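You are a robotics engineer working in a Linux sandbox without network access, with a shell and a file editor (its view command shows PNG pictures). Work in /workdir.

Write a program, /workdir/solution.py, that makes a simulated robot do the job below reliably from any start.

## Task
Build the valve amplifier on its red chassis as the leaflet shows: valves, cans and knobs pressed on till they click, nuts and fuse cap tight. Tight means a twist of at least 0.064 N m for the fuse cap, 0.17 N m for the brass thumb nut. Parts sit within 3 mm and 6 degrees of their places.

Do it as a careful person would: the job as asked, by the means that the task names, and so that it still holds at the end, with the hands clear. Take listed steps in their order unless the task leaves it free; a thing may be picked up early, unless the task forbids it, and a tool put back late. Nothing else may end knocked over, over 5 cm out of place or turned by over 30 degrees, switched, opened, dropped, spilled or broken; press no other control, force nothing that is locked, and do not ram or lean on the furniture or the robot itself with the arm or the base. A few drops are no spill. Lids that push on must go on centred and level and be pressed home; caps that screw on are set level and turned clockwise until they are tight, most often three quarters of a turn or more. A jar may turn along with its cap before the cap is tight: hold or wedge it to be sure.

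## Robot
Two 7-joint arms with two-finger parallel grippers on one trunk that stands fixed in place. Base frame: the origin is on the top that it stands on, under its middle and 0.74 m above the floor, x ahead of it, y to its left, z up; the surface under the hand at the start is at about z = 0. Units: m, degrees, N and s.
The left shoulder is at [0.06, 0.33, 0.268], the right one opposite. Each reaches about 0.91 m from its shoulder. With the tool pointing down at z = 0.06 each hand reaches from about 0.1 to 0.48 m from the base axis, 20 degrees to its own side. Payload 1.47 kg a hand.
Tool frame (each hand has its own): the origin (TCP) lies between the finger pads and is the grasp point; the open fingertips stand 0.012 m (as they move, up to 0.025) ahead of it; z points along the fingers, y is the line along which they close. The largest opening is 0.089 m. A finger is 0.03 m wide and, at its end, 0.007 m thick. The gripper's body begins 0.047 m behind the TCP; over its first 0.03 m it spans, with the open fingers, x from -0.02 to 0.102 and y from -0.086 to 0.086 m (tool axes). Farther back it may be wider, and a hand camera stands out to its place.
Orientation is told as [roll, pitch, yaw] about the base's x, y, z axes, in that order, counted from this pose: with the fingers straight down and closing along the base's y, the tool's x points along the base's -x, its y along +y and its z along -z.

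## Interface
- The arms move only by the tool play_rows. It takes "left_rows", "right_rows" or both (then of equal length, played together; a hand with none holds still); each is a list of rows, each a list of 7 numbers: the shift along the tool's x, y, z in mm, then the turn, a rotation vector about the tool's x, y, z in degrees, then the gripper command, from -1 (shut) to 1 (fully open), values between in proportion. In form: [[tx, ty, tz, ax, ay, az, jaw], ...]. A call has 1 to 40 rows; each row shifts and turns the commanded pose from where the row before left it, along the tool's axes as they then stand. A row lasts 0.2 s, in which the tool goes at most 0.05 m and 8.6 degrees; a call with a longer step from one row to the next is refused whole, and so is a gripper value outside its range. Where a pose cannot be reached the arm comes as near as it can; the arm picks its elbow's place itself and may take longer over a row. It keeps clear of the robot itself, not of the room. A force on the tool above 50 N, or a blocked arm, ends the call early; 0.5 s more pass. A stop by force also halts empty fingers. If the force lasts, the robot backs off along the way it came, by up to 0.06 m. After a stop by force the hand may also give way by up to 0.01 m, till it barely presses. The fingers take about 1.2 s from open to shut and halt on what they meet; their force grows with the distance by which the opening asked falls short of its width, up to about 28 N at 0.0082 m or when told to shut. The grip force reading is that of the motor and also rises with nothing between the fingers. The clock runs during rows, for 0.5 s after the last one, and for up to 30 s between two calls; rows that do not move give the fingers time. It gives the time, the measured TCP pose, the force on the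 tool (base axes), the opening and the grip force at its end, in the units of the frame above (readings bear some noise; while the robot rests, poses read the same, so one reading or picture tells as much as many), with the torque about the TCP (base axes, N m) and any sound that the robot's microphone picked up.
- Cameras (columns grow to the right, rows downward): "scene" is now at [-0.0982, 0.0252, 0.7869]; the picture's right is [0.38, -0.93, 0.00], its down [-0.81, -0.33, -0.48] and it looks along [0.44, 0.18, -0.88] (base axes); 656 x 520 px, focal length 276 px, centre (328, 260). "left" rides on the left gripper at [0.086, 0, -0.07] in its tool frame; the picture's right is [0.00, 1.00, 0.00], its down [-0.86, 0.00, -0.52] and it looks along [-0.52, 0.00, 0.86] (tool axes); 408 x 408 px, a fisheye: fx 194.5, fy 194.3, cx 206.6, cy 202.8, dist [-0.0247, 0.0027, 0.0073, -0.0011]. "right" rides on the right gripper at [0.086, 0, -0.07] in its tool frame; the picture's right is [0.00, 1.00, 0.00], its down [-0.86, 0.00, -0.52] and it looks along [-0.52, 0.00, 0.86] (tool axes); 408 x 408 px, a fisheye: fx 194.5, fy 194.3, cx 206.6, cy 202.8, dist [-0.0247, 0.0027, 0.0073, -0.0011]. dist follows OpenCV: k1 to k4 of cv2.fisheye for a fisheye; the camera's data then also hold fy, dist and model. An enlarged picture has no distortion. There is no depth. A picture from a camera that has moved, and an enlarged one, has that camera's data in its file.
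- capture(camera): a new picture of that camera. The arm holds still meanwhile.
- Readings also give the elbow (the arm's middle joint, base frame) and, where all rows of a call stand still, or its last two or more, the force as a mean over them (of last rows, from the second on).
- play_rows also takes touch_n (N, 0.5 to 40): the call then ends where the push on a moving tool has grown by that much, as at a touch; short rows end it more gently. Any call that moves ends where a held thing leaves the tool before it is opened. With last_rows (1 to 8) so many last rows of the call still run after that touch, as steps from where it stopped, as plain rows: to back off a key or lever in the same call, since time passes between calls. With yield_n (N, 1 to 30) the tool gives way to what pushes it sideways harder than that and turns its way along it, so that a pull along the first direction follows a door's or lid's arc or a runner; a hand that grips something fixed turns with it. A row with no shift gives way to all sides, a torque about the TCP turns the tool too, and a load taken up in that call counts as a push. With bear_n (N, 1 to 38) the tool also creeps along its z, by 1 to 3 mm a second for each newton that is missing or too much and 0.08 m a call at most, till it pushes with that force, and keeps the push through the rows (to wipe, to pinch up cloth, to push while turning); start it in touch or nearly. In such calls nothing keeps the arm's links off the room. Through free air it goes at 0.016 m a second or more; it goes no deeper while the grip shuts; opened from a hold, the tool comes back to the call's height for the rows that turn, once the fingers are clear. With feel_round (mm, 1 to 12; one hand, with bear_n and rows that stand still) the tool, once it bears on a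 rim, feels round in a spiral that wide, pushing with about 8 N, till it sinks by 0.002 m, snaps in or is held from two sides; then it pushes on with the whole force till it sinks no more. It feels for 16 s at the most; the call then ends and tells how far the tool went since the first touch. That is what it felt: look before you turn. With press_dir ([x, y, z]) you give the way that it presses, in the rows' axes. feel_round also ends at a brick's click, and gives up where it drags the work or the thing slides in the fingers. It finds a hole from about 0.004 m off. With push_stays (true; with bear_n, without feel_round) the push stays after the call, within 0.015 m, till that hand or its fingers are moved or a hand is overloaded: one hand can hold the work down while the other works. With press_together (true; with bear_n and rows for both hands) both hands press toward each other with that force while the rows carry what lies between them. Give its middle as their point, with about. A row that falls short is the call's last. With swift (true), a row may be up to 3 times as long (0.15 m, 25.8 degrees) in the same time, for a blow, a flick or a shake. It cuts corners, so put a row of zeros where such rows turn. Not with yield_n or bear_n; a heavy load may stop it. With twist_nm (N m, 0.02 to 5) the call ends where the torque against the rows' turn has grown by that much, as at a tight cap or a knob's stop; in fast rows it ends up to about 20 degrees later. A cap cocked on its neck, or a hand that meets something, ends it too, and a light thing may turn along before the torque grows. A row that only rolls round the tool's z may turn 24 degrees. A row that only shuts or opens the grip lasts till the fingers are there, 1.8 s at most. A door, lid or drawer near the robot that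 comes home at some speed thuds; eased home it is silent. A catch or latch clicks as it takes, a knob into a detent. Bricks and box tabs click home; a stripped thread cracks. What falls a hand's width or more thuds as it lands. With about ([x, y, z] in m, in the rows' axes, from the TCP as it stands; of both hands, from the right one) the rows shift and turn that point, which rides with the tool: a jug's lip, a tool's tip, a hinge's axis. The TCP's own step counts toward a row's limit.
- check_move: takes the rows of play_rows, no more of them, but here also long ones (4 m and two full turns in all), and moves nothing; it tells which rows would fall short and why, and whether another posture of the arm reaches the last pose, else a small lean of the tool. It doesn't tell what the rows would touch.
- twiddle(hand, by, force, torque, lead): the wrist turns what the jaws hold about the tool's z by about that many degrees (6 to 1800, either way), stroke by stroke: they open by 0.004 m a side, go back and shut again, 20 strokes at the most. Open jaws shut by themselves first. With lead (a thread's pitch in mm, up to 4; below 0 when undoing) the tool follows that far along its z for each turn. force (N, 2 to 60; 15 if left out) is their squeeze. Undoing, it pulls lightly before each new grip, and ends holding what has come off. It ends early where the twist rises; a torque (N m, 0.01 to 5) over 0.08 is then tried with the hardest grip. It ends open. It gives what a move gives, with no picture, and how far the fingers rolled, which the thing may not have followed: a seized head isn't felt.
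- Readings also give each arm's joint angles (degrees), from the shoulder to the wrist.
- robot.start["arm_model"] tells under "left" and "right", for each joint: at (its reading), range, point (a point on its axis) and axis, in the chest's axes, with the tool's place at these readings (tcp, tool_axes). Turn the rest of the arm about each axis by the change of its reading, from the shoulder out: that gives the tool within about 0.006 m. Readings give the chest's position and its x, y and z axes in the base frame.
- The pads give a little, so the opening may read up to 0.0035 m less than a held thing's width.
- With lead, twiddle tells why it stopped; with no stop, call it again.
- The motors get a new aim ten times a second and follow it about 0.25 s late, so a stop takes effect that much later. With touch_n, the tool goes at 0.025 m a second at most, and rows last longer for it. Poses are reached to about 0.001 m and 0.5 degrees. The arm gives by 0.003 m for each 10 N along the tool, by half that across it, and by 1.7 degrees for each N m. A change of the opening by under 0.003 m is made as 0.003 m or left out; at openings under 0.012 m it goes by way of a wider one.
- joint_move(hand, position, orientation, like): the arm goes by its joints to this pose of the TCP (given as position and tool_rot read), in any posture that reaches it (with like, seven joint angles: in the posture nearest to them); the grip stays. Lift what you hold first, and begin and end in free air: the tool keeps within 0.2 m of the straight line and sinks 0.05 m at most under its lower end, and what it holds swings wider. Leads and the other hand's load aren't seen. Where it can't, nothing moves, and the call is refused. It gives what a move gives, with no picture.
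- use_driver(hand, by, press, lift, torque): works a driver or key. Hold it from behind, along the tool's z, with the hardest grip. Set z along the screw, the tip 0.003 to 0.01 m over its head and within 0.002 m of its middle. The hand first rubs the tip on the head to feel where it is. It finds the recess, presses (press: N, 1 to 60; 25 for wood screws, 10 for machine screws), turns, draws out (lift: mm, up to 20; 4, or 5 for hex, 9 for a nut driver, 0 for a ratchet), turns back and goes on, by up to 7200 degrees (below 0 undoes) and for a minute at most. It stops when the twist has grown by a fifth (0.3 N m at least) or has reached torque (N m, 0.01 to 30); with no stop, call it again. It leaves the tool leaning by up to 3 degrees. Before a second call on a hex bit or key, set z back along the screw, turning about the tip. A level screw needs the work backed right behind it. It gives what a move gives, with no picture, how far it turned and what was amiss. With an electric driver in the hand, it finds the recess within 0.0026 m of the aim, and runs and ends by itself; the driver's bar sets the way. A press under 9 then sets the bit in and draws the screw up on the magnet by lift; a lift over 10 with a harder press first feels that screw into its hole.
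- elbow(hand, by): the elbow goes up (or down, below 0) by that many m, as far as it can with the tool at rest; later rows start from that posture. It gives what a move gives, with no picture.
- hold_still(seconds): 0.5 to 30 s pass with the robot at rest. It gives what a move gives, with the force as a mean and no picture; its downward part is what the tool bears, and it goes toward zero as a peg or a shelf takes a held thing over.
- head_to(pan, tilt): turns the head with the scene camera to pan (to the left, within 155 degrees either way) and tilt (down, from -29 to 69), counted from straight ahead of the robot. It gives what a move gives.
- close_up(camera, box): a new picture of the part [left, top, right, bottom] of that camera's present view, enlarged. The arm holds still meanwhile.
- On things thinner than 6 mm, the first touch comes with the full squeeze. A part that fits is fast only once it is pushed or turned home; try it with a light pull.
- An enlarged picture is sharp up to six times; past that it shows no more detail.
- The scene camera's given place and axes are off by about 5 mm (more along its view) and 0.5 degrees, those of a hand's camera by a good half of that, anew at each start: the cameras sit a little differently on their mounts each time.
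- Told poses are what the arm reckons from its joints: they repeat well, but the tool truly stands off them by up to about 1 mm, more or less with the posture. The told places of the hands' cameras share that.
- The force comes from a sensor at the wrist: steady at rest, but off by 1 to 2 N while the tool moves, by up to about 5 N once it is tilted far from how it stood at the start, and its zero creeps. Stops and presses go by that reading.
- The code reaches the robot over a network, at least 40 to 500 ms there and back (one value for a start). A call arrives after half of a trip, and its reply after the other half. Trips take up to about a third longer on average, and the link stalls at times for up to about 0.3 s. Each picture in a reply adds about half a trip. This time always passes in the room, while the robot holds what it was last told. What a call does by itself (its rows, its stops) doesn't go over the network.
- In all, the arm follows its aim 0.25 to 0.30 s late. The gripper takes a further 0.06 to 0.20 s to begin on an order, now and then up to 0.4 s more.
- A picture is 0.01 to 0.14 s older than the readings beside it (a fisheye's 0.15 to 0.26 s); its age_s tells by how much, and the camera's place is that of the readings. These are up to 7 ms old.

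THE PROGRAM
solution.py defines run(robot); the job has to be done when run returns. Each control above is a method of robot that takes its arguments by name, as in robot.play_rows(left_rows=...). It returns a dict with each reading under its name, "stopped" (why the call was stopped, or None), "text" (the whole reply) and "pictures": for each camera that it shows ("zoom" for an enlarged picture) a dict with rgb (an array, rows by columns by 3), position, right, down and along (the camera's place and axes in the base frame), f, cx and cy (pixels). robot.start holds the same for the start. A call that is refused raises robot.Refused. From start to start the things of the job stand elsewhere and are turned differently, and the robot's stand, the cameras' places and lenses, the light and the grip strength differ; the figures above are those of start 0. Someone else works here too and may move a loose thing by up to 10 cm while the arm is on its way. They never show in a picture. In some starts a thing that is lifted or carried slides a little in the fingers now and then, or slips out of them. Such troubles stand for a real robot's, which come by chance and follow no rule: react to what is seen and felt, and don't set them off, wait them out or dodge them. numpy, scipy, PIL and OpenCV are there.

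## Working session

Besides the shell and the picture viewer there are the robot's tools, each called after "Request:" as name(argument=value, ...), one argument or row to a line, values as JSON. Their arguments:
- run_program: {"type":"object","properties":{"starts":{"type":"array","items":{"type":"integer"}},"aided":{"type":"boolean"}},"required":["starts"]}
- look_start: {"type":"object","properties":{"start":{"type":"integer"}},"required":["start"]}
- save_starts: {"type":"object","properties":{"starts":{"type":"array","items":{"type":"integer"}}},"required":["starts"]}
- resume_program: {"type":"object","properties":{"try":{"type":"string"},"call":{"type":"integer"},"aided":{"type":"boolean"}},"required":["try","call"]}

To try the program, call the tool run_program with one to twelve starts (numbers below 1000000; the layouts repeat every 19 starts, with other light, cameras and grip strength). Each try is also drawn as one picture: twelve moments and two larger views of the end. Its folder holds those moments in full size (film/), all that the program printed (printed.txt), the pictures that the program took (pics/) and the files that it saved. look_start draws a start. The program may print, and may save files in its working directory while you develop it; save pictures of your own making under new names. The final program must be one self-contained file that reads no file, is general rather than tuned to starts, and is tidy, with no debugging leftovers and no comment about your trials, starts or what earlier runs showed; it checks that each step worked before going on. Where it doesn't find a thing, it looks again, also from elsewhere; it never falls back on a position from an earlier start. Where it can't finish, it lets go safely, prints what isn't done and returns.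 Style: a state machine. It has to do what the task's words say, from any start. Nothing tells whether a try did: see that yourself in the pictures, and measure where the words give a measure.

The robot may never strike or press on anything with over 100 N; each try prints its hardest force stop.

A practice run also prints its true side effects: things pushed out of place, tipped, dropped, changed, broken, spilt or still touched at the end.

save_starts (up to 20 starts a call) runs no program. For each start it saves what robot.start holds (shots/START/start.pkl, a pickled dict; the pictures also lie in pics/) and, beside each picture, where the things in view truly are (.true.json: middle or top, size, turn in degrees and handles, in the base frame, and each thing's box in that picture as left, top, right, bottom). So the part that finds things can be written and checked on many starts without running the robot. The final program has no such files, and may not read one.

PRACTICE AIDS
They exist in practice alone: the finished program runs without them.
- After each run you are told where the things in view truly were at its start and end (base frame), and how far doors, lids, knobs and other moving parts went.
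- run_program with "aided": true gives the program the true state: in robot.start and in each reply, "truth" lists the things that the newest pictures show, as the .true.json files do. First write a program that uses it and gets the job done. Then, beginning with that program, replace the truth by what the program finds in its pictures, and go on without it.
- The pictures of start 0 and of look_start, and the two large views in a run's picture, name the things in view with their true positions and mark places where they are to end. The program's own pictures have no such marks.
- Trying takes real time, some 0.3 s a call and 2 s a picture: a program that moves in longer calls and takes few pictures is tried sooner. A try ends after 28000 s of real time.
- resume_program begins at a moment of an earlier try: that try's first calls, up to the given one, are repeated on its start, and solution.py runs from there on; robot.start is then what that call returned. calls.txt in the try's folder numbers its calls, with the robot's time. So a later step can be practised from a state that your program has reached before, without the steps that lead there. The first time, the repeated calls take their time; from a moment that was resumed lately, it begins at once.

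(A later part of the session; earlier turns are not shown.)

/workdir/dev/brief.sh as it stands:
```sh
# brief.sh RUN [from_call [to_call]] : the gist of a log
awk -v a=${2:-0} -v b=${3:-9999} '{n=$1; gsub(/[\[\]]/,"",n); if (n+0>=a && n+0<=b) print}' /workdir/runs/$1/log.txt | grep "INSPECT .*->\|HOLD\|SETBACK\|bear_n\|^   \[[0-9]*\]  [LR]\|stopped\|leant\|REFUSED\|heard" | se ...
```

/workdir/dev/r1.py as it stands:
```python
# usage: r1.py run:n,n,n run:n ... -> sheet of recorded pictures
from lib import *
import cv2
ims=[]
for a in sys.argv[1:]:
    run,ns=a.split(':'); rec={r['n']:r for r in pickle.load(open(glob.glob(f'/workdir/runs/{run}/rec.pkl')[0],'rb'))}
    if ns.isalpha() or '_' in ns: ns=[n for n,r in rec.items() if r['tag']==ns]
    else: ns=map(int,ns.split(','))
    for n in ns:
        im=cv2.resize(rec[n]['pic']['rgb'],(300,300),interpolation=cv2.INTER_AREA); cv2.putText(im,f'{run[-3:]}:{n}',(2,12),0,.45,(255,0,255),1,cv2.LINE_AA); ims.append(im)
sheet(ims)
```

```bash
cd /workdir; bash dev/brief.sh 019_start104; echo; bash dev/brief.sh 019_start105 | grep -v "twist_nm=0.25.*[0-9]$"
```

```text
   [53] INSPECT small valve [298.5 567.4  20.4] -> [299.1 567.9  19.3] [0.26, -0.97, 0.0] s1.14 err[ 0.1 -0.1 -0.7] tilt 90/90
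   [58]  L phi-90[-36,-6]x-21
   [63] HOLD phi-90[-36,-6]x-21  err[ 0.4 -0.7 -0. ] tilt 45/46
   [68]  R phi0[2,39]x-1
   [75] HOLD phi0[2,39]x-1  err[ 0.4 -0.4 -0.3] tilt 0/1
77 101.9 3 bear_n=28  feel_round=3  R [270.9,304.8,101.2] [-0.1,-1.1,109.2] F[0.3,0.9,0.0] T[0.11,0.07,0.01] w20.8/27.9 : [0.0012, -0.0004, -0.0074] heard: snap STOP3 sank
   [85] INSPECT screening can [317.  453.8  24.1] -> [317.9 453.4  23.2] [0.4, -0.92, 0.0] s1.78 err[-0.1  0.4  0.2] tilt 90/90
   [90]  L phi-90[-33,-3]x-18
   [95] HOLD phi-90[-33,-3]x-18  err[0.2 1.  0.3] tilt 45/45
   [100]  R phi0[6,43]x-0
   [107] HOLD phi0[6,43]x-0  err[ 0.3  0.  -0.3] tilt 0/0
109 158.7 3 bear_n=28  feel_round=3  R [269.7,308.4,107.0] [-1.5,0.7,39.8] F[0.0,-1.4,1.1] T[0.19,0.01,0.02] w27.6/27.6 : [0.0002, 0.0025, -0.0015] heard: snap STOP3 sank
   [117] INSPECT valve guard [375.1 -70.1  19.4] -> [374.6 -69.8  17. ] [-0.0, 1.0, -0.02] s1.54 err[-0.4  0.2 -3. ] tilt 91/0
   [122]  R phi90[-34,-4]x19
   [128] HOLD phi90[-34,-4]x19  err[ 0.2 -1.5 -3.3] tilt 90/1
130 191.9 3 bear_n=6  feel_round=3  R [270.4,204.7,154.5] [0.1,1.9,-90.2] F[0.0,-0.3,0.2] T[0.02,0.07,-0.03] w38.1/28.5 : [0.0024, 0.0004, -0.0142] STOP3 sank
   [138] INSPECT thumb nut [260.4 -57.5  16.1] -> [260.5 -57.1  16. ] [0.0, 0.0, 1.0] s1.85 err[0.5 0.9 0. ] tilt 0/0
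   [143]  L phi-0[-4,33]x0
   [149] HOLD phi-0[-4,33]x0  err[0.1 0.3 0.1] tilt 0/0
151 219.0 3 bear_n=8  feel_round=3  L [270.9,344.4,174.9] [0.5,0.0,40.2] F[-0.5,0.4,0.6] T[-0.03,-0.03,0.0] w22.3/28.1 : [0.0001, 0.0016, -0.006] STOP3 sank
158 233.4 22 bear_n=4  twist_nm=0.25  L [269.8,343.8,175.7] [-0.2,0.1,70.0] F[-0.1,-0.1,4.1] T[0.0,0.06,0.01] w24.5/27.8
161 243.6 22 bear_n=4  twist_nm=0.25  L [270.1,344.0,173.2] [0.0,-0.2,69.9] F[-0.7,5.5,1.4] T[0.09,-0.24,0.0] w22.3/28.0
164 254.5 22 bear_n=4  twist_nm=0.25  L [269.9,344.0,170.6] [-0.2,0.1,69.7] F[0.4,1.2,4.2] T[-0.01,0.01,0.0] w22.9/27.7
167 264.8 22 bear_n=4  twist_nm=0.25  L [270.0,343.6,167.8] [-0.3,0.1,70.1] F[0.1,0.6,3.3] T[0.01,0.04,0.0] w23.6/28.5
170 275.1 22 bear_n=4  twist_nm=0.25  L [270.0,343.7,166.1] [-0.1,0.1,70.0] F[0.6,0.2,4.1] T[0.03,-0.07,0.06] w23.9/27.7
173 285.8 22 bear_n=4  twist_nm=0.25  L [270.1,344.0,166.3] [-0.1,0.0,70.6] F[2.2,1.6,4.1] T[0.01,-0.1,0.01] w23.6/28.3
176 297.6 22 bear_n=4  twist_nm=0.25  L [270.0,344.0,166.4] [-0.3,0.2,69.9] F[1.1,1.3,3.2] T[-0.12,-0.12,0.02] w22.3/27.6
179 308.6 22 bear_n=4  twist_nm=0.25  L [270.0,343.9,166.0] [-0.2,0.0,69.8] F[2.0,0.8,3.7] T[0.15,-0.07,0.03] w22.9/24.8
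182 316.6 22 bear_n=4  twist_nm=0.25  L [269.9,343.5,166.1] [0.1,0.1,-115.2] F[-0.3,-1.8,1.6] T[-0.06,-0.07,0.0] w23.2/27.0 STOP9 the torque grew by the amount asked
   [190] INSPECT fuse [229.8  10.   25. ] -> [231.    9.7  25.3] [-0.15, 0.08, 0.99] s0.86 err[ 1.  -0.3  0.3] tilt 9/0
   [195]  R phi-0[4,41]x-0
   [204] HOLD phi-0[4,41]x-0  err[-1.  -0.1  0.2] tilt 0/10
206 349.4 3 bear_n=8  feel_round=3  R [212.2,134.6,94.5] [-0.5,-0.8,179.9] F[0.0,0.6,1.1] T[0.05,0.09,0.01] w5.9/27.4 : [-0.0042, -0.0008, -0.0091] STOP3 sank
   [206] SETBACK the part did not go home
   [214] HOLD phi-0[4,41]x-0  err[-1.  -0.1 -1. ] tilt 0/14
216 367.6 3 bear_n=8  feel_round=5  R [220.3,138.4,87.3] [-0.5,1.7,179.8] F[1.1,-0.3,1.2] T[0.07,0.05,0.01] w5.9/27.2 : [0.003, 0.0035, -0.0157] STOP3 sank
   [224] INSPECT fuse cap [217.5 -91.3  20.2] -> [217.7 -90.9  20.6] [-0.02, -1.0, 0.04] s1.38 err[0.7 1.1 0.6] tilt 88/88
   [229]  R phi-90[-32,-2]x-17
   [234] HOLD phi-90[-32,-2]x-17  err[-0.7 -0.4 -0.3] tilt 45/46
   [239]  L phi0[4,41]x0
   [246] HOLD phi0[4,41]x0  err[ 0.3  0.4 -5.2] tilt 0/1
248 415.4 3 bear_n=8  feel_round=3  L [215.6,135.4,93.3] [-0.7,-0.2,-0.1] F[0.0,-0.9,0.2] T[0.13,0.01,-0.03] w22.9/27.9 : [-0.002, 0.0017, -0.0058] STOP3 sank
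   [248] SETBACK the part did not go home
   [255] HOLD phi0[4,41]x0  err[ 1.  -0.1 -4.8] tilt 0/5
257 429.0 3 bear_n=8  feel_round=5  L [208.4,141.2,93.8] [-0.5,0.1,0.2] F[-3.9,-2.5,0.6] T[-0.02,0.08,-0.05] w22.9/27.9 : [0.0, 0.0013, -0.0062] STOP3 sank
   [257] SETBACK the part did not go home
   [264] HOLD phi0[4,41]x0  err[ 1.5  0.4 -4.3] tilt 0/5
266 455.0 3 bear_n=8  feel_round=5  L [199.0,153.4,99.6] [-0.5,0.0,-0.6] F[-1.3,-2.7,6.7] T[-0.16,-0.03,-0.04] w22.9/28.4 : [-0.0021, 0.007, -0.0008]
   [272] SETBACK the fingers did not close on the part as they should
   [278] SETBACK the fingers did not close on the part as they should
   [284] SETBACK the fingers did not close on the part as they should

   [53] INSPECT small valve [296.9 459.4  20.5] -> [297.9 459.8  19.3] [0.51, -0.86, 0.0] s1.03 err[ 1.9 -1.2  0.3] tilt 90/90
   [58]  L phi60[-35,10]x20
61 78.2 2 touch_n=4  L [79.7,591.0,34.8] [-0.2,-30.0,-89.7] F[0.0,-0.3,1.1] T[0.02,0.02,-0.02] w20.8/27.8 STOP2 the force on the tool changed by as much as was asked
   [69] INSPECT small valve [ 79.6 600.3  10.4] -> [ 78.7 599.8  10.4] [-0.01, 1.0, -0.01] s1.17 err[ 0.7  1.8 -0.6] tilt 90/90
   [74]  L phi90[-31,-1]x16
   [79] HOLD phi90[-31,-1]x16  err[-0.2 -1.8  0.7] tilt 45/44
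   [84]  R phi0[2,39]x0
   [91] HOLD phi0[2,39]x0  err[-0.   0.   2.1] tilt 0/1
93 125.8 3 bear_n=28  feel_round=5  R [354.4,280.7,103.1] [0.2,1.0,-129.8] F[0.0,-0.2,0.7] T[0.05,0.02,0.01] w20.8/28.2 : [0.0004, 0.0008, -0.0065] heard: snap STOP3 sank
   [101] INSPECT screening can [363.5 409.6  22.6] -> [363.9 410.4  23.2] [-0.09, 1.0, 0.0] s1.84 err[0.9 0.4 0.2] tilt 90/90
   [106]  L phi90[-28,2]x13
   [111] HOLD phi90[-28,2]x13  err[-0.1 -0.1  0.3] tilt 45/45
   [116]  R phi-0[11,48]x0
   [123] HOLD phi-0[11,48]x0  err[-0.8 -0.4  1.5] tilt 0/1
125 192.8 3 bear_n=28  feel_round=3  R [354.5,279.0,114.0] [1.1,-0.6,-10.3] F[2.4,5.1,7.1] T[0.36,-0.08,0.0] w29.1/27.7 : [-0.0003, -0.0019, -0.0011]
126 194.0 1 touch_n=4  R [354.2,279.7,114.3] [0.7,-0.8,-10.2] F[1.4,1.7,0.5] T[0.16,0.0,0.0] w29.1/28.0 STOP1 the force on the tool changed by as much as was asked
   [134] INSPECT valve guard [376.2 -70.4  20. ] -> [376.1 -69.7  18. ] [-0.01, -1.0, 0.02] s1.81 err[ 1.1  0.3 -2. ] tilt 89/0
   [139]  L phi90[-15,15]x0
   [145] HOLD phi90[-15,15]x0  err[ 0.8 -0.1 -2. ] tilt 90/1
147 223.2 3 bear_n=6  feel_round=3  L [288.1,234.5,163.6] [-0.1,-1.5,33.1] F[-0.5,-0.6,0.7] T[0.05,-0.01,0.01] w38.0/27.9 : [-0.0005, -0.0009, -0.0055] STOP3 sank
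148 226.7 14 bear_n=6   L [288.4,234.7,163.6] [-0.3,-1.5,32.9] F[-2.3,0.8,5.2] T[0.09,0.01,-0.17] w38.0/27.7
149 230.2 14 bear_n=6   L [287.8,235.2,155.7] [0.0,-1.2,33.1] F[0.3,0.6,0.6] T[-0.1,0.17,0.01] w38.0/28.0
   [157] INSPECT thumb nut [ 220.8 -200.6   16.3] -> [ 220.7 -199.8   15.6] [0.0, 0.0, 1.0] s1.82 err[ 0.7  0.2 -0.4] tilt 0/0
   [162]  L phi0[-4,33]x-0
   [168] HOLD phi0[-4,33]x-0  err[ 0.9 -0.2 -0.9] tilt 0/0
170 267.5 3 bear_n=8  feel_round=3  L [386.3,301.6,172.7] [-0.2,-0.2,-40.1] F[-0.4,-0.3,0.4] T[0.03,0.04,0.0] w24.4/28.3 : [-0.0001, 0.0, -0.0006] STOP3 sank
198 358.6 25 bear_n=4  twist_nm=0.25  L [385.7,300.6,167.2] [0.0,0.1,-127.4] F[-0.6,-0.6,1.6] T[0.03,-0.01,-0.18] w22.4/27.5 STOP10 the torque grew by the amount asked
   [206] INSPECT fuse [231.6  10.3  25. ] -> [232.2   9.7  25. ] [0.0, 0.0, 1.0] s1.17 err[ 2.2 -0.3  0. ] tilt 0/0
   [211]  L phi-45[1,49]x11
   [217] HOLD phi-45[1,49]x11  err[ 0.1 -1.1 -0.9] tilt 0/1
219 396.6 3 bear_n=8  feel_round=3  L [185.9,243.0,89.6] [0.8,-45.9,-110.3] F[-0.1,-0.4,0.4] T[-0.03,0.02,-0.02] w6.4/27.4 : [-0.0022, -0.0027, -0.0146] STOP3 sank
   [227] INSPECT fuse cap [ 347.5 -247.6   11.2] -> [ 348.3 -247.    11.6] [-1.0, -0.05, -0.01] s1.85 err[ 1.3 -0.   0.6] tilt 90/88
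   [232]  R phi-90[-36,-5]x-21
   [237] HOLD phi-90[-36,-5]x-21  err[ 0.6 -1.5 -0.7] tilt 45/43
   [242]  L phi-45[-1,46]x8
   [249] HOLD phi-45[-1,46]x8  err[-0.3  0.4 -1.5] tilt 0/2
251 455.4 3 bear_n=8  feel_round=3  L [187.7,245.3,94.0] [0.7,-45.7,-111.9] F[0.6,-0.5,0.3] T[-0.06,0.02,-0.01] w22.8/27.7 : [-0.0007, -0.0007, -0.0062] STOP3 sank
   [253] SETBACK no hand can get at the part to turn it
   [254] SETBACK no hand can get at the part to turn it
   [255] SETBACK no hand can get at the part to turn it
   [256] SETBACK no hand can get at the part to turn it
   [257] SETBACK no hand can get at the part to turn it
   [257] SETBACK no hand can get at the part to turn it
```

```bash
cd /workdir/dev; sed -n '/== FIT guard/,/SETBACK/p' ../runs/019_start114/log.txt | head -50 | cut -c1-200 | grep -v check_move; python r1.py 019_start114:check_chassis 019_start104:check_chassis
```

```text
   [122] == FIT guard
124 181.5 play_rows right_rows=12 swift=True  R [237.0,259.1,231.0] [-0.3,0.3,-129.8] F[0.4,-0.1,-1.0] T[0.04,0.02,-0.01] w38.1/27.3 q[87,30,-19,78,10,74,17]
125 181.5 close_up camera=right 
127 184.0 play_rows right_rows=5 swift=True  R [199.4,144.9,389.9] [-0.1,-0.1,-60.0] F[0.2,0.1,-1.2] T[0.04,0.05,-0.01] w38.1/27.3 q[83,5,-10,84,1,91,-47]
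128 184.0 close_up camera=right 
129 184.0 close_up camera=right 
130 184.0 close_up camera=right 
132 187.3 play_rows right_rows=3 swift=True  R [283.5,208.5,399.0] [0.0,-0.2,-70.0] F[0.0,0.1,-1.4] T[0.05,0.01,-0.02] w38.1/27.5 q[76,30,-17,48,8,103,-46]
133 187.3 close_up camera=right 
134 187.3 close_up camera=right 
135 187.3 close_up camera=right 
137 191.9 play_rows right_rows=8 swift=True  R [170.5,-195.5,387.9] [0.1,-0.2,-60.0] F[0.0,0.0,-1.3] T[0.07,0.02,-0.01] w38.1/27.7 q[77,-58,-10,132,-9,106,-51]
138 191.9 close_up camera=right 
139 191.9 close_up camera=right 
140 191.9 close_up camera=right 
   [140] CHASSIS 290.0 203.2 -159.21 ([0.291, 0.206, 0.077], -159.0) 
142 196.7 play_rows right_rows=9 swift=True  R [275.6,238.5,231.2] [-0.1,0.3,-100.0] F[0.1,0.0,-1.0] T[0.05,0.0,-0.01] w38.1/27.8 q[78,28,-12,80,6,73,-14]
143 196.7 close_up camera=right 
145 198.9 play_rows right_rows=4 swift=True  R [200.0,144.3,389.4] [-0.3,-0.1,-59.9] F[0.0,0.1,-1.4] T[0.05,0.03,-0.01] w38.1/26.6 q[78,5,-5,84,0,91,-47]
146 198.9 close_up camera=right 
147 198.9 close_up camera=right 
148 198.9 close_up camera=right 
150 202.3 play_rows right_rows=3 swift=True  R [284.0,208.5,400.1] [0.3,0.1,-70.2] F[-0.1,0.2,-1.1] T[0.04,0.0,-0.01] w38.1/27.5 q[71,29,-7,49,3,102,-44]
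151 202.3 close_up camera=right 
152 202.3 close_up camera=right 
153 202.3 close_up camera=right 
155 206.7 play_rows right_rows=8 swift=True  R [170.6,-196.2,389.3] [0.0,-0.3,-59.8] F[0.1,0.0,-1.2] T[0.05,0.03,-0.01] w38.1/27.4 q[71,-57,-8,131,-8,106,-56]
156 206.7 close_up camera=right 
157 206.7 close_up camera=right 
158 206.7 close_up camera=right 
   [158] CHASSIS 290.1 203.4 -159.20 ([0.291, 0.206, 0.077], -159.0) 
   [158] SETBACK the dials did not show
   [158] == FIT guard
160 211.3 play_rows right_rows=9 swift=True  R [277.4,238.7,230.5] [-0.2,0.2,-99.8] F[0.2,0.1,-1.1] T[0.05,0.02,-0.01] w38.1/27.4 q[74,28,-6,80,3,73,-13]
161 211.3 close_up camera=right 
163 213.6 play_rows right_rows=4 swift=True  R [199.4,144.7,390.2] [-0.2,0.0,-60.2] F[0.0,-0.2,-1.1] T[0.09,0.02,-0.01] w38.1/26.7 q[73,5,1,84,0,91,-46]
164 213.6 close_up camera=right 
165 213.6 close_up camera=right 
166 213.6 close_up camera=right 
```

View /workdir/pics/m.png

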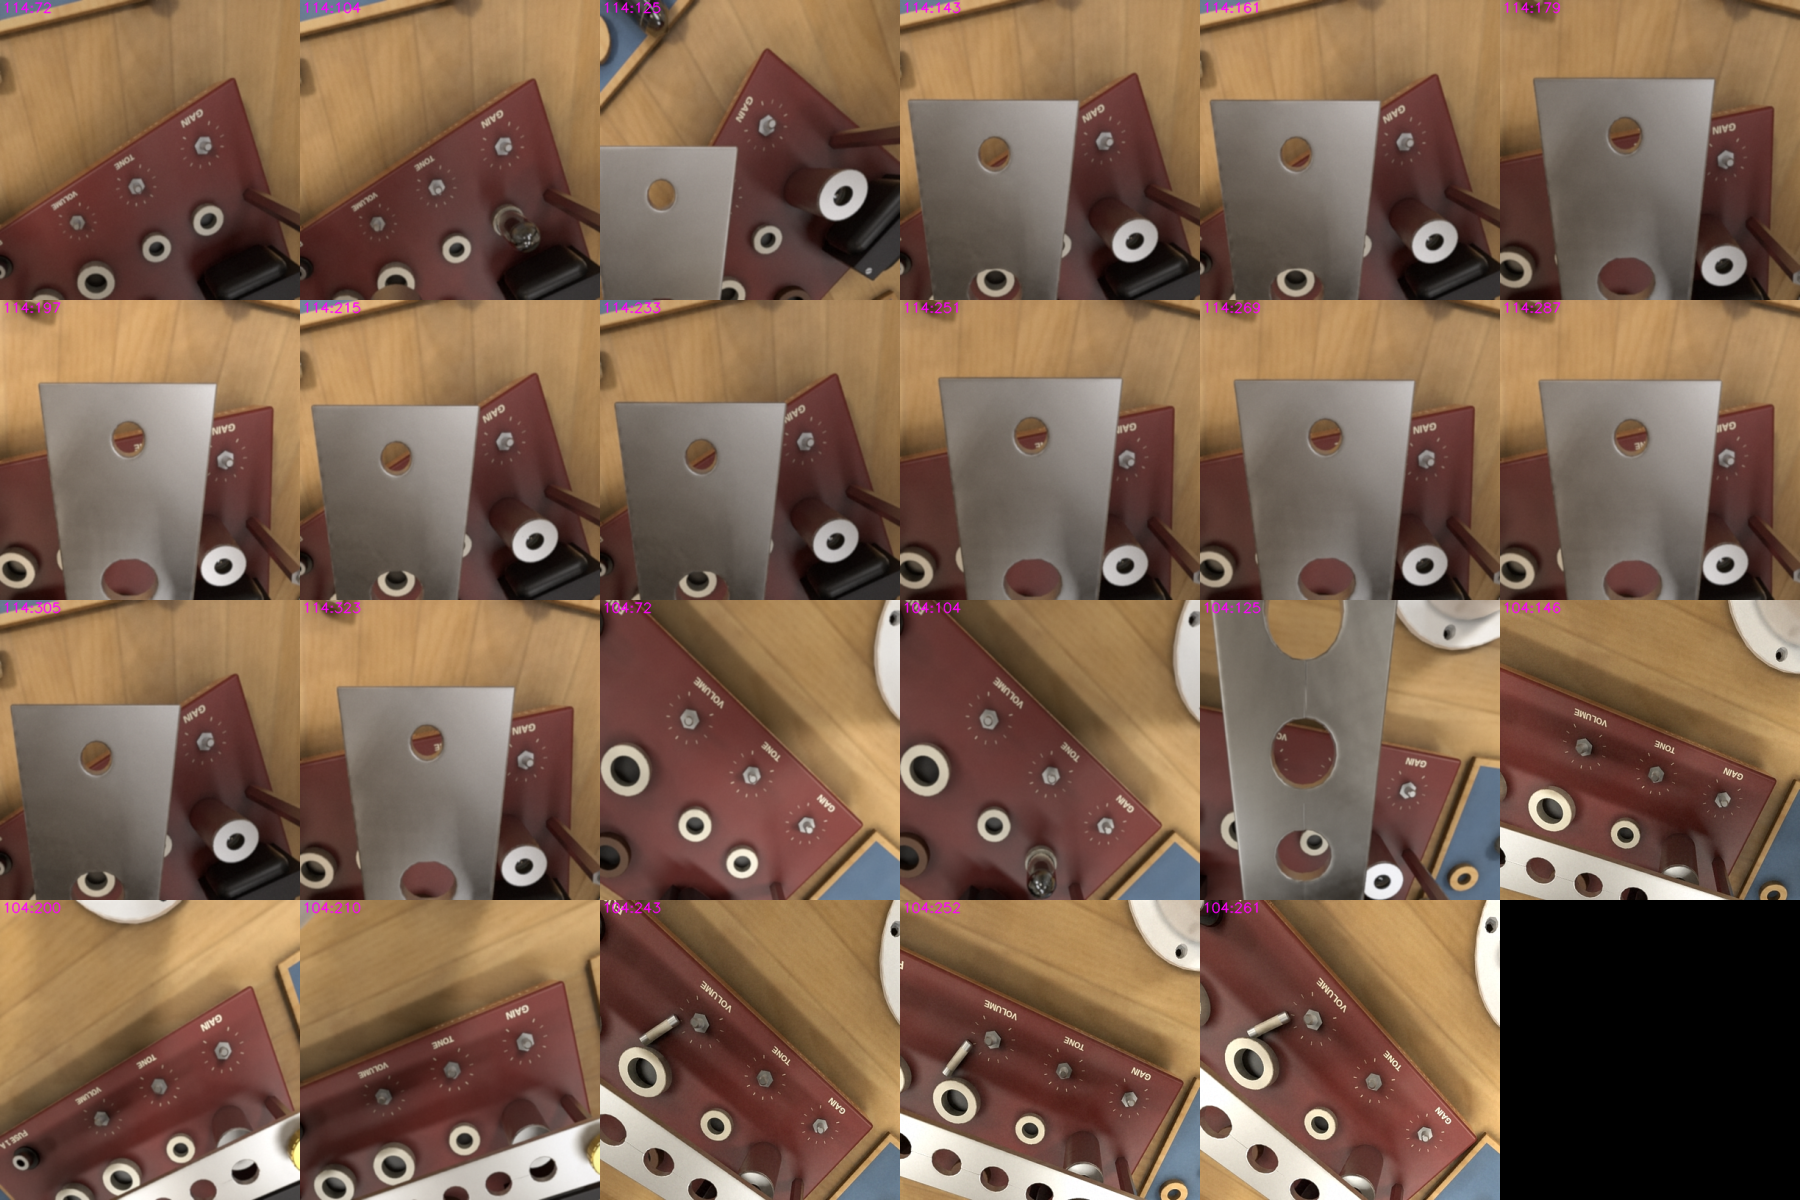

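```bash
cd /workdir; wc -l dev/src/*; cat dev/src/00_head* dev/src/10_robot*
```

```text
   141 dev/src/00_head.py
   255 dev/src/10_robot.py
   125 dev/src/20_chassis.py
   205 dev/src/30_parts.py
   232 dev/src/35_vision.py
   123 dev/src/40_bench.py
   207 dev/src/50_motion.py
   130 dev/src/55_eyes.py
   257 dev/src/60_plan.py
   320 dev/src/70_job.py
  1995 total
"""Builds the valve amplifier in the order of its leaflet.

The hand cameras find the chassis and the loose parts. Each part is picked up, passed to the other
hand if it does not stand upright, felt into its place and pressed or screwed home.
Lengths are in metres, except in the tables marked mm; angles are in degrees.
"""
import itertools
from dataclasses import dataclass, replace
from enum import Enum, auto
from functools import cache, cached_property, reduce

import cv2
import numpy as np
from scipy.optimize import least_squares
from scipy.spatial import cKDTree
from scipy.spatial.transform import Rotation

MM = 1e-3
UP = np.array([0.0, 0.0, 1.0])
OTHER = {"left": "right", "right": "left"}


class Setback(Exception):
    """A step did not work out, and the state machine has to recover."""


# ---------------------------------------------------------------------------------------------- geometry

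def unit(v):
    v = np.asarray(v, float)
    return v / np.maximum(np.linalg.norm(v, axis=-1, keepdims=True), 1e-12)


def rotation(vector):
    return Rotation.from_rotvec(vector, degrees=True).as_matrix()


def rotation_vector(R):
    return Rotation.from_matrix(R).as_rotvec(degrees=True)


def heading(angle):
    angle = np.radians(angle)
    return np.stack([np.cos(angle), np.sin(angle), np.zeros_like(angle)], -1)


def bearing(v):
    return np.degrees(np.arctan2(v[..., 1], v[..., 0]))


def wrap(angle):
    return (angle + 180) % 360 - 180


def angle_between(a, b):
    return np.degrees(np.arccos(np.clip(np.sum(a * b, -1), -1, 1)))


def frame(z, x=None):
    """Axes with the given z, and with x as near as can be to the given one (by default a level one)."""
    z = unit(z)
    x = np.cross(UP, z) + [1e-6, 0, 0] if x is None else np.asarray(x, float)
    x = unit(x - np.sum(x * z, -1, keepdims=True) * z)
    return np.stack(np.broadcast_arrays(x, np.cross(z, x), z), -1)


def grid(*axes):
    """All combinations of the given values, one column for each."""
    return [a.ravel() for a in np.meshgrid(*axes, indexing="ij")]


@dataclass
class Solid:
    """A box, or a cylinder along its own z."""
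    centre: np.ndarray
    axes: np.ndarray
    half: np.ndarray
    round: bool = False

    def distance(self, points):
        x, y, z = np.abs(np.tensordot(self.axes, points - self.centre, (0, -1)))
        x, y = (-1.0, np.sqrt(x * x + y * y)) if self.round else (x, y)
        over = [x - self.half[0], y - self.half[1], z - self.half[2]]
        return np.sqrt(sum(np.maximum(each, 0) ** 2 for each in over)) + np.minimum(reduce(np.maximum, over), 0)

    def surface(self, step):
        """Points on its skin, about a step apart."""
        x, y, z = (np.linspace(-h, h, int(2 * h / step) + 2) for h in self.half)
        if self.round:
            angle, z = grid(np.linspace(0, 360, max(8, int(6.3 * self.half[0] / step)), endpoint=False), z)
            local = self.half[0] * heading(angle) + z[:, None] * UP
        else:
            local = np.stack(grid(x, y, z), 1)
            local = local[np.isclose(np.abs(local), self.half).any(1)]
        return local @ self.axes.T + self.centre


def box(centre, size, yaw=0.0):
    return Solid(np.array(centre, float), rotation(yaw * UP), np.array(size) / 2)


def rod(start, end, radius):
    start, end = np.array(start, float), np.array(end, float)
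    half = np.array([radius, radius, np.linalg.norm(end - start) / 2])
    return Solid((start + end) / 2, frame(end - start), half, True)


def placed(points, p, R):
    """Points given in tool axes, as they stand at each of the poses."""
    return points @ np.swapaxes(R, -1, -2) + p[..., None, :]


def clearance(points, solids):
    return np.min([solid.distance(points) for solid in solids], 0)


def bunched(points):
    """The points in equal bunches of near neighbours."""
    bunches = np.resize(points, (1, 1 << len(points).bit_length(), 3))
    while bunches.shape[1] > 64:
        widest = np.ptp(bunches, axis=1).argmax(1)[:, None, None]
        order = np.argsort(np.take_along_axis(bunches, widest, 2), 1)
        bunches = np.take_along_axis(bunches, order, 1).reshape(2 * len(bunches), -1, 3)
    return bunches


def gaps(points, p, R, solids, limit):
    """For each pose, the least distance of the points (tool axes) from the solids, up to the limit."""
    bunches = bunched(points)
    middles = bunches.mean(1)
    radii = np.linalg.norm(bunches - middles[:, None], axis=2).max(1)
    middles, least = placed(middles, p, R), np.full(len(p), limit)
    low, high = middles.min(0, initial=9), middles.max(0, initial=-9)
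    for solid in solids:
        reach = np.abs(solid.axes) @ solid.half + limit + radii[:, None]
        some = np.flatnonzero(((low < solid.centre + reach) & (high > solid.centre - reach)).all(1))
        pose, k = np.nonzero((solid.distance(middles[:, some]) - radii[some] < least[:, None]) & (least[:, None] > -0.005))
        np.minimum.at(least, pose, solid.distance(placed(bunches[some[k]], p[pose], R[pose])).min(1))
    return least


# ---------------------------------------------------------------------------------------------- the robot

FULL_OPENING = 0.0887
PAD_WIDTH, PAD_LENGTH = 0.030, 0.037
MAST = rod([0, 0, 0], [-0.03, 0, 0.7], 0.055)
PARK = {"left": (45, 0.40, 0.28), "right": (-20, 0.36, 0.28)}   # bearing and distance from the shoulder, height


def tip_depth(opening):
    """How far the fingertips stand ahead of the TCP; the fingers swing on 55 mm links."""
    return np.sqrt(0.055 ** 2 - (opening / 2 - 0.009) ** 2) - 0.0299


def pointing_down(camera_bearing):
    return frame(-UP, heading(camera_bearing))


def finger_points(opening):
    """The skin of both fingers and their links, in tool axes."""
    inner, tip = opening / 2 / MM, tip_depth(opening) / MM
    pieces = [box([0, inner + 3.5, tip - 18.5], [30, 7, 37]).surface(5),
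              box([0, inner + 10, tip - 25], [15, 6, 32]).surface(7),
              box([0, inner + 11, tip - 52], [30, 14, 30]).surface(10)]
    elbow = min(inner + 52, 86)
    for a, b in (((inner + 15, tip - 40), (elbow, tip - 66)), ((elbow, tip - 68), (50, tip - 92))):
        pieces += [np.linspace([x, *a], [x, *b], 10) for x in (-8, 0, 8)]
    finger = np.vstack(pieces) * MM
    return np.vstack([finger, finger * [1, -1, 1]])


def body_points():
    """The skin of the gripper's body, its camera and the wrist, in tool axes."""
    pieces = []
    for z in np.arange(-46, -151, -8):
        share = (-46 - z) / 104
        ring = heading(np.arange(0, 360, 10.0))
        ring = np.sign(ring) * np.abs(ring) ** (0.6 + 0.3 * share)
        pieces.append(ring * [26 + 11 * share, 51 - 7 * share ** 3, 0] + z * UP)
    pieces += [pieces[0] * [scale, scale, 1] for scale in (0.35, 0.7)]
    pieces += [rod([0, 0, -160], [0, 0, -285], 40).surface(16),
               box([-45, 0, -101], [26, 36, 38]).surface(9),
               Solid(np.array([89.0, 0, -82]), rotation([0, -31, 0]), np.array([14.0, 14, 12])).surface(8),
               rod([33, 0, -120], [80, 0, -90], 6).surface(9)]
    return np.vstack(pieces) * MM


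BODY_POINTS = body_points()


@cache
def hand_points(opening):
    return np.vstack([finger_points(opening), BODY_POINTS])


class Arm:
    """Kinematics of one arm, from the robot's own description of it."""

    def __init__(self, model, chest, chest_axes):
        chest_axes = np.array(chest_axes)
        self.at = np.array(model["at"])
        self.low, self.high = np.array(model["range"]).T
        self.points = np.array(model["point"]) @ chest_axes + chest
        self.axes = unit(np.array(model["axis"]) @ chest_axes)
        self.tcp = np.array(model["tcp"]) @ chest_axes + chest
        tool = np.array(model["tool_axes"]) @ chest_axes
        self.tool = frame(tool[2], tool[0])
        self.shoulder = self.points[1]
        self.foot = self.shoulder * [1, 1, 0]

    def forward(self, q):
        """For rows of joint angles: the tool's position and axes, and each joint's point and axis."""
        turn, shift = np.tile(np.eye(3), (len(q), 1, 1)), np.zeros((len(q), 3))
        points, axes = [], []
        for j in range(7):
            points.append(turn @ self.points[j] + shift)
            axes.append(turn @ self.axes[j])
            turn = turn @ rotation(self.axes[j] * (q[:, j, None] - self.at[j]))
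            shift = points[-1] - turn @ self.points[j]
        return turn @ self.tcp + shift, turn @ self.tool, np.stack(points, 1), np.stack(axes, 1)

    def solve(self, p, R):
        """For rows of poses: the elbow-up joint angles, and their ease (degrees left to the nearest limit)."""
        wrist = p - 0.27 * R[:, :, 2] - self.shoulder
        span = np.linalg.norm(wrist, axis=1)
        q = np.zeros((len(p), 7))
        q[:, 0] = np.sign(self.axes[0, 2]) * bearing(wrist)
        q[:, 1] = np.interp(span, [0.2, 0.45, 0.68], [-45, 0, 50])
        q[:, 3] = np.interp(span, [0.2, 0.45, 0.68], [160, 110, 35])
        q[:, 5] = 180 - q[:, 3] - q[:, 1]
        roll = np.einsum("ni,nij->nj", R[:, :, 0], self.forward(q)[1])
        q[:, 6] = bearing(roll) * np.sign(self.axes[6] @ self.tool[:, 2])
        free = [0, 1, 3, 4, 5, 6]
        for _ in range(16):
            at, turn, points, axes = self.forward(q)
            miss = np.c_[p - at, 0.2 * np.radians(rotation_vector(R @ np.swapaxes(turn, 1, 2)))]
            J = np.concatenate([np.cross(axes, at[:, None] - points), 0.2 * axes], 2)[:, free]
            step = np.degrees(np.linalg.solve(J @ np.swapaxes(J, 1, 2) + 1e-4 * np.eye(6), J @ miss[..., None]))
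            q[:, free] += step[..., 0] / np.maximum(1, np.abs(step).max(1) / 25)
        q[:, 6] = wrap(q[:, 6])
        low = np.maximum(self.low, [-110, -100, -90, 25, -140, 5, -160])
        high = np.minimum(self.high, [110, 100, 90, 180, 140, 170, 160])
        past_mast = MAST.distance(np.linspace(points[:, 3], points[:, 6], 6)).min(0) - 0.05
        ease = np.minimum(np.minimum(q - low, high - q).min(1), 500 * past_mast)
        return q, np.where(np.linalg.norm(miss, axis=1) < 0.0005, ease, -180)

    def column(self):
        return rod(self.foot, self.shoulder + 0.06 * UP, 0.072)

    def links(self, q):
        """The moving links at these joint angles, with the berth that the controller gives them."""
        tcp, _, points, axes = (a[0] for a in self.forward(np.array([q])))
        housing = rod(self.shoulder, self.shoulder + 0.135 * np.sign(self.axes[0, 2]) * axes[1], 0.066)
        return [housing] + [rod(a, b, 0.07) for a, b in itertools.pairwise([*points[[1, 3, 4, 6]], tcp])]


class Rig:
    """The robot's controls, told in poses of the base frame. All moves start from the measured pose."""

    def __init__(self, robot):
        self.robot = robot
        self.reading = start = robot.start
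        self.arms = {hand: Arm(start["arm_model"][hand], start["chest position"], start["chest axes"])
                     for hand in OTHER}
        self.jaws = {hand: self.opening(hand) for hand in OTHER}
        self.cameras = {hand: Camera(start["pictures"][hand], *self.pose(hand)) for hand in OTHER}

    def pose(self, hand):
        turn = Rotation.from_euler("xyz", self.reading[hand + "_tool_rot"], degrees=True).as_matrix()
        return np.array(self.reading[hand + "_position"]), turn * [-1, 1, -1]

    def opening(self, hand):
        return self.reading[hand + "_grip_width"]

    def force(self, hand):
        return np.array(self.reading[hand + "_ft_force"])

    def torque(self, hand):
        return np.array(self.reading[hand + "_wrist_torque"])

    def joints(self, hand):
        return np.array(self.reading[hand + "_joint angles"])

    def told(self, words):
        return words in self.reading["text"]

    def call(self, name, **arguments):
        try:
            reply = getattr(self.robot, name)(**arguments)
        except self.robot.Refused as refusal:
            raise Setback(f"{name} was refused: {refusal}") from refusal
        if "left_position" in reply:
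            self.reading = reply
        return reply

    def row(self, hand, shift=(0, 0, 0), turn=(0, 0, 0)):
        jaw = np.clip(2 * self.jaws[hand] / FULL_OPENING - 1, -1, 1)
        return [float(v) for v in (*np.divide(shift, MM), *turn, jaw)]

    def rows(self, hand, poses):
        return [self.row(hand, (p1 - p0) @ R0, rotation_vector(R0.T @ R1))
                for (p0, R0), (p1, R1) in itertools.pairwise([self.pose(hand), *poses])]

    def play(self, rows, **options):
        """Plays each hand's rows together; tells why they were stopped, if they were."""
        count = max(map(len, rows.values()))
        rows = {hand: some + [self.row(hand)] * (count - len(some)) for hand, some in rows.items()}
        for first in range(0, count, 40):
            self.call("play_rows", **{hand + "_rows": some[first:first + 40] for hand, some in rows.items()}, **options)
            if self.reading["stopped"]:
                break
        return self.reading["stopped"]

    def follow(self, paths, **options):
        return self.play({hand: self.rows(hand, poses) for hand, poses in paths.items()}, **options)

    def reaches(self, paths):
        """Asks the controller whether the hands can go through these poses without meeting the robot."""
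        count = max(map(len, paths.values()))
        keep = np.unique(np.linspace(count - 1, 0, min(count, 40)).round().astype(int))
        rows = {hand + "_rows": self.rows(hand, [poses[min(i, len(poses) - 1)] for i in keep])
                for hand, poses in paths.items()}
        return "fall short" not in self.call("check_move", **rows)["text"]

    def move(self, hand, p, R=None, step=0.03, **options):
        """Goes in a straight line; tells why it was stopped, if it was."""
        start = self.pose(hand)
        return self.follow({hand: line(start, (p, start[1] if R is None else R), step, 8)}, **options)

    def shift(self, hand, by, **options):
        return self.move(hand, self.pose(hand)[0] + by, **options)

    def grip(self, hand, opening):
        self.jaws[hand] = opening
        self.play({hand: [self.row(hand)]})
        return self.opening(hand)

    def photograph(self, hand, points):
        """An enlarged picture that takes in the points."""
        camera = self.cameras[hand]
        return self.call("close_up", camera=hand, box=camera.box_round(points, *self.pose(hand)))["pictures"]["zoom"]


def line(start, end, step, turn):
    """Poses from one to another in steps of at most the given length and angle."""
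    (p0, R0), (p1, R1) = start, end
    vector = rotation_vector(R1 @ R0.T)
    count = int(max(np.linalg.norm(p1 - p0) / step, np.linalg.norm(vector) / turn)) + 1
    return [(p0 + (p1 - p0) * k / count, rotation(vector * k / count) @ R0) for k in range(1, count + 1)]


class Camera:
    """A hand camera: its fisheye lens, its told place on the tool, the error found in that place,
    and the tones in which it sees the bench top."""

    def __init__(self, picture, p, R):
        self.lens = np.array([[picture["f"], 0, picture["cx"]], [0, picture["fy"], picture["cy"]], [0, 0, 1]])
        self.distortion = np.array(picture["dist"], float)
        self.size = picture["rgb"].shape[0]
        self.place = (picture["position"] - p) @ R
        self.axes = R.T @ picture_axes(picture)
        self.error = np.zeros(6)
        self.wood = np.array([5.05, 0.43, 0.0])

    def box_round(self, points, p, R):
        rays = ((points - p) @ R - self.place) @ self.axes
        rays[:, 2] = np.maximum(rays[:, 2], 0.01)
        pixels = cv2.fisheye.projectPoints(rays[None], np.zeros(3), np.zeros(3), self.lens, self.distortion)[0][0]
        pixels = np.clip(pixels, 0, self.size)
        half = max(np.ptp(pixels, axis=0).max(), self.size / 6) / 2
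        middle = np.clip((pixels.min(0) + pixels.max(0)) / 2, half, self.size - half)
        return [float(v) for v in np.clip([*(middle - half), *(middle + half)], 0, self.size)]


def picture_axes(picture):
    return frame(picture["along"], picture["right"])


def true_place(picture, error):
    axes = picture_axes(picture)
    return picture["position"] + axes @ error[:3], axes @ rotation(error[3:])


def project(picture, error, points):
    eye, axes = true_place(picture, error)
    rays = (points - eye) @ axes
    return picture["f"] * rays[..., :2] / np.maximum(rays[..., 2:], 1e-3) + [picture["cx"] - 0.5, picture["cy"] - 0.5]


def on_level(picture, error, pixel, z):
    """Where the ray through a pixel meets the given height."""
    eye, axes = true_place(picture, error)
    ray = axes @ np.r_[(pixel - [picture["cx"] - 0.5, picture["cy"] - 0.5]) / picture["f"], 1]
    return eye + ray * (z - eye[2]) / ray[2]
```

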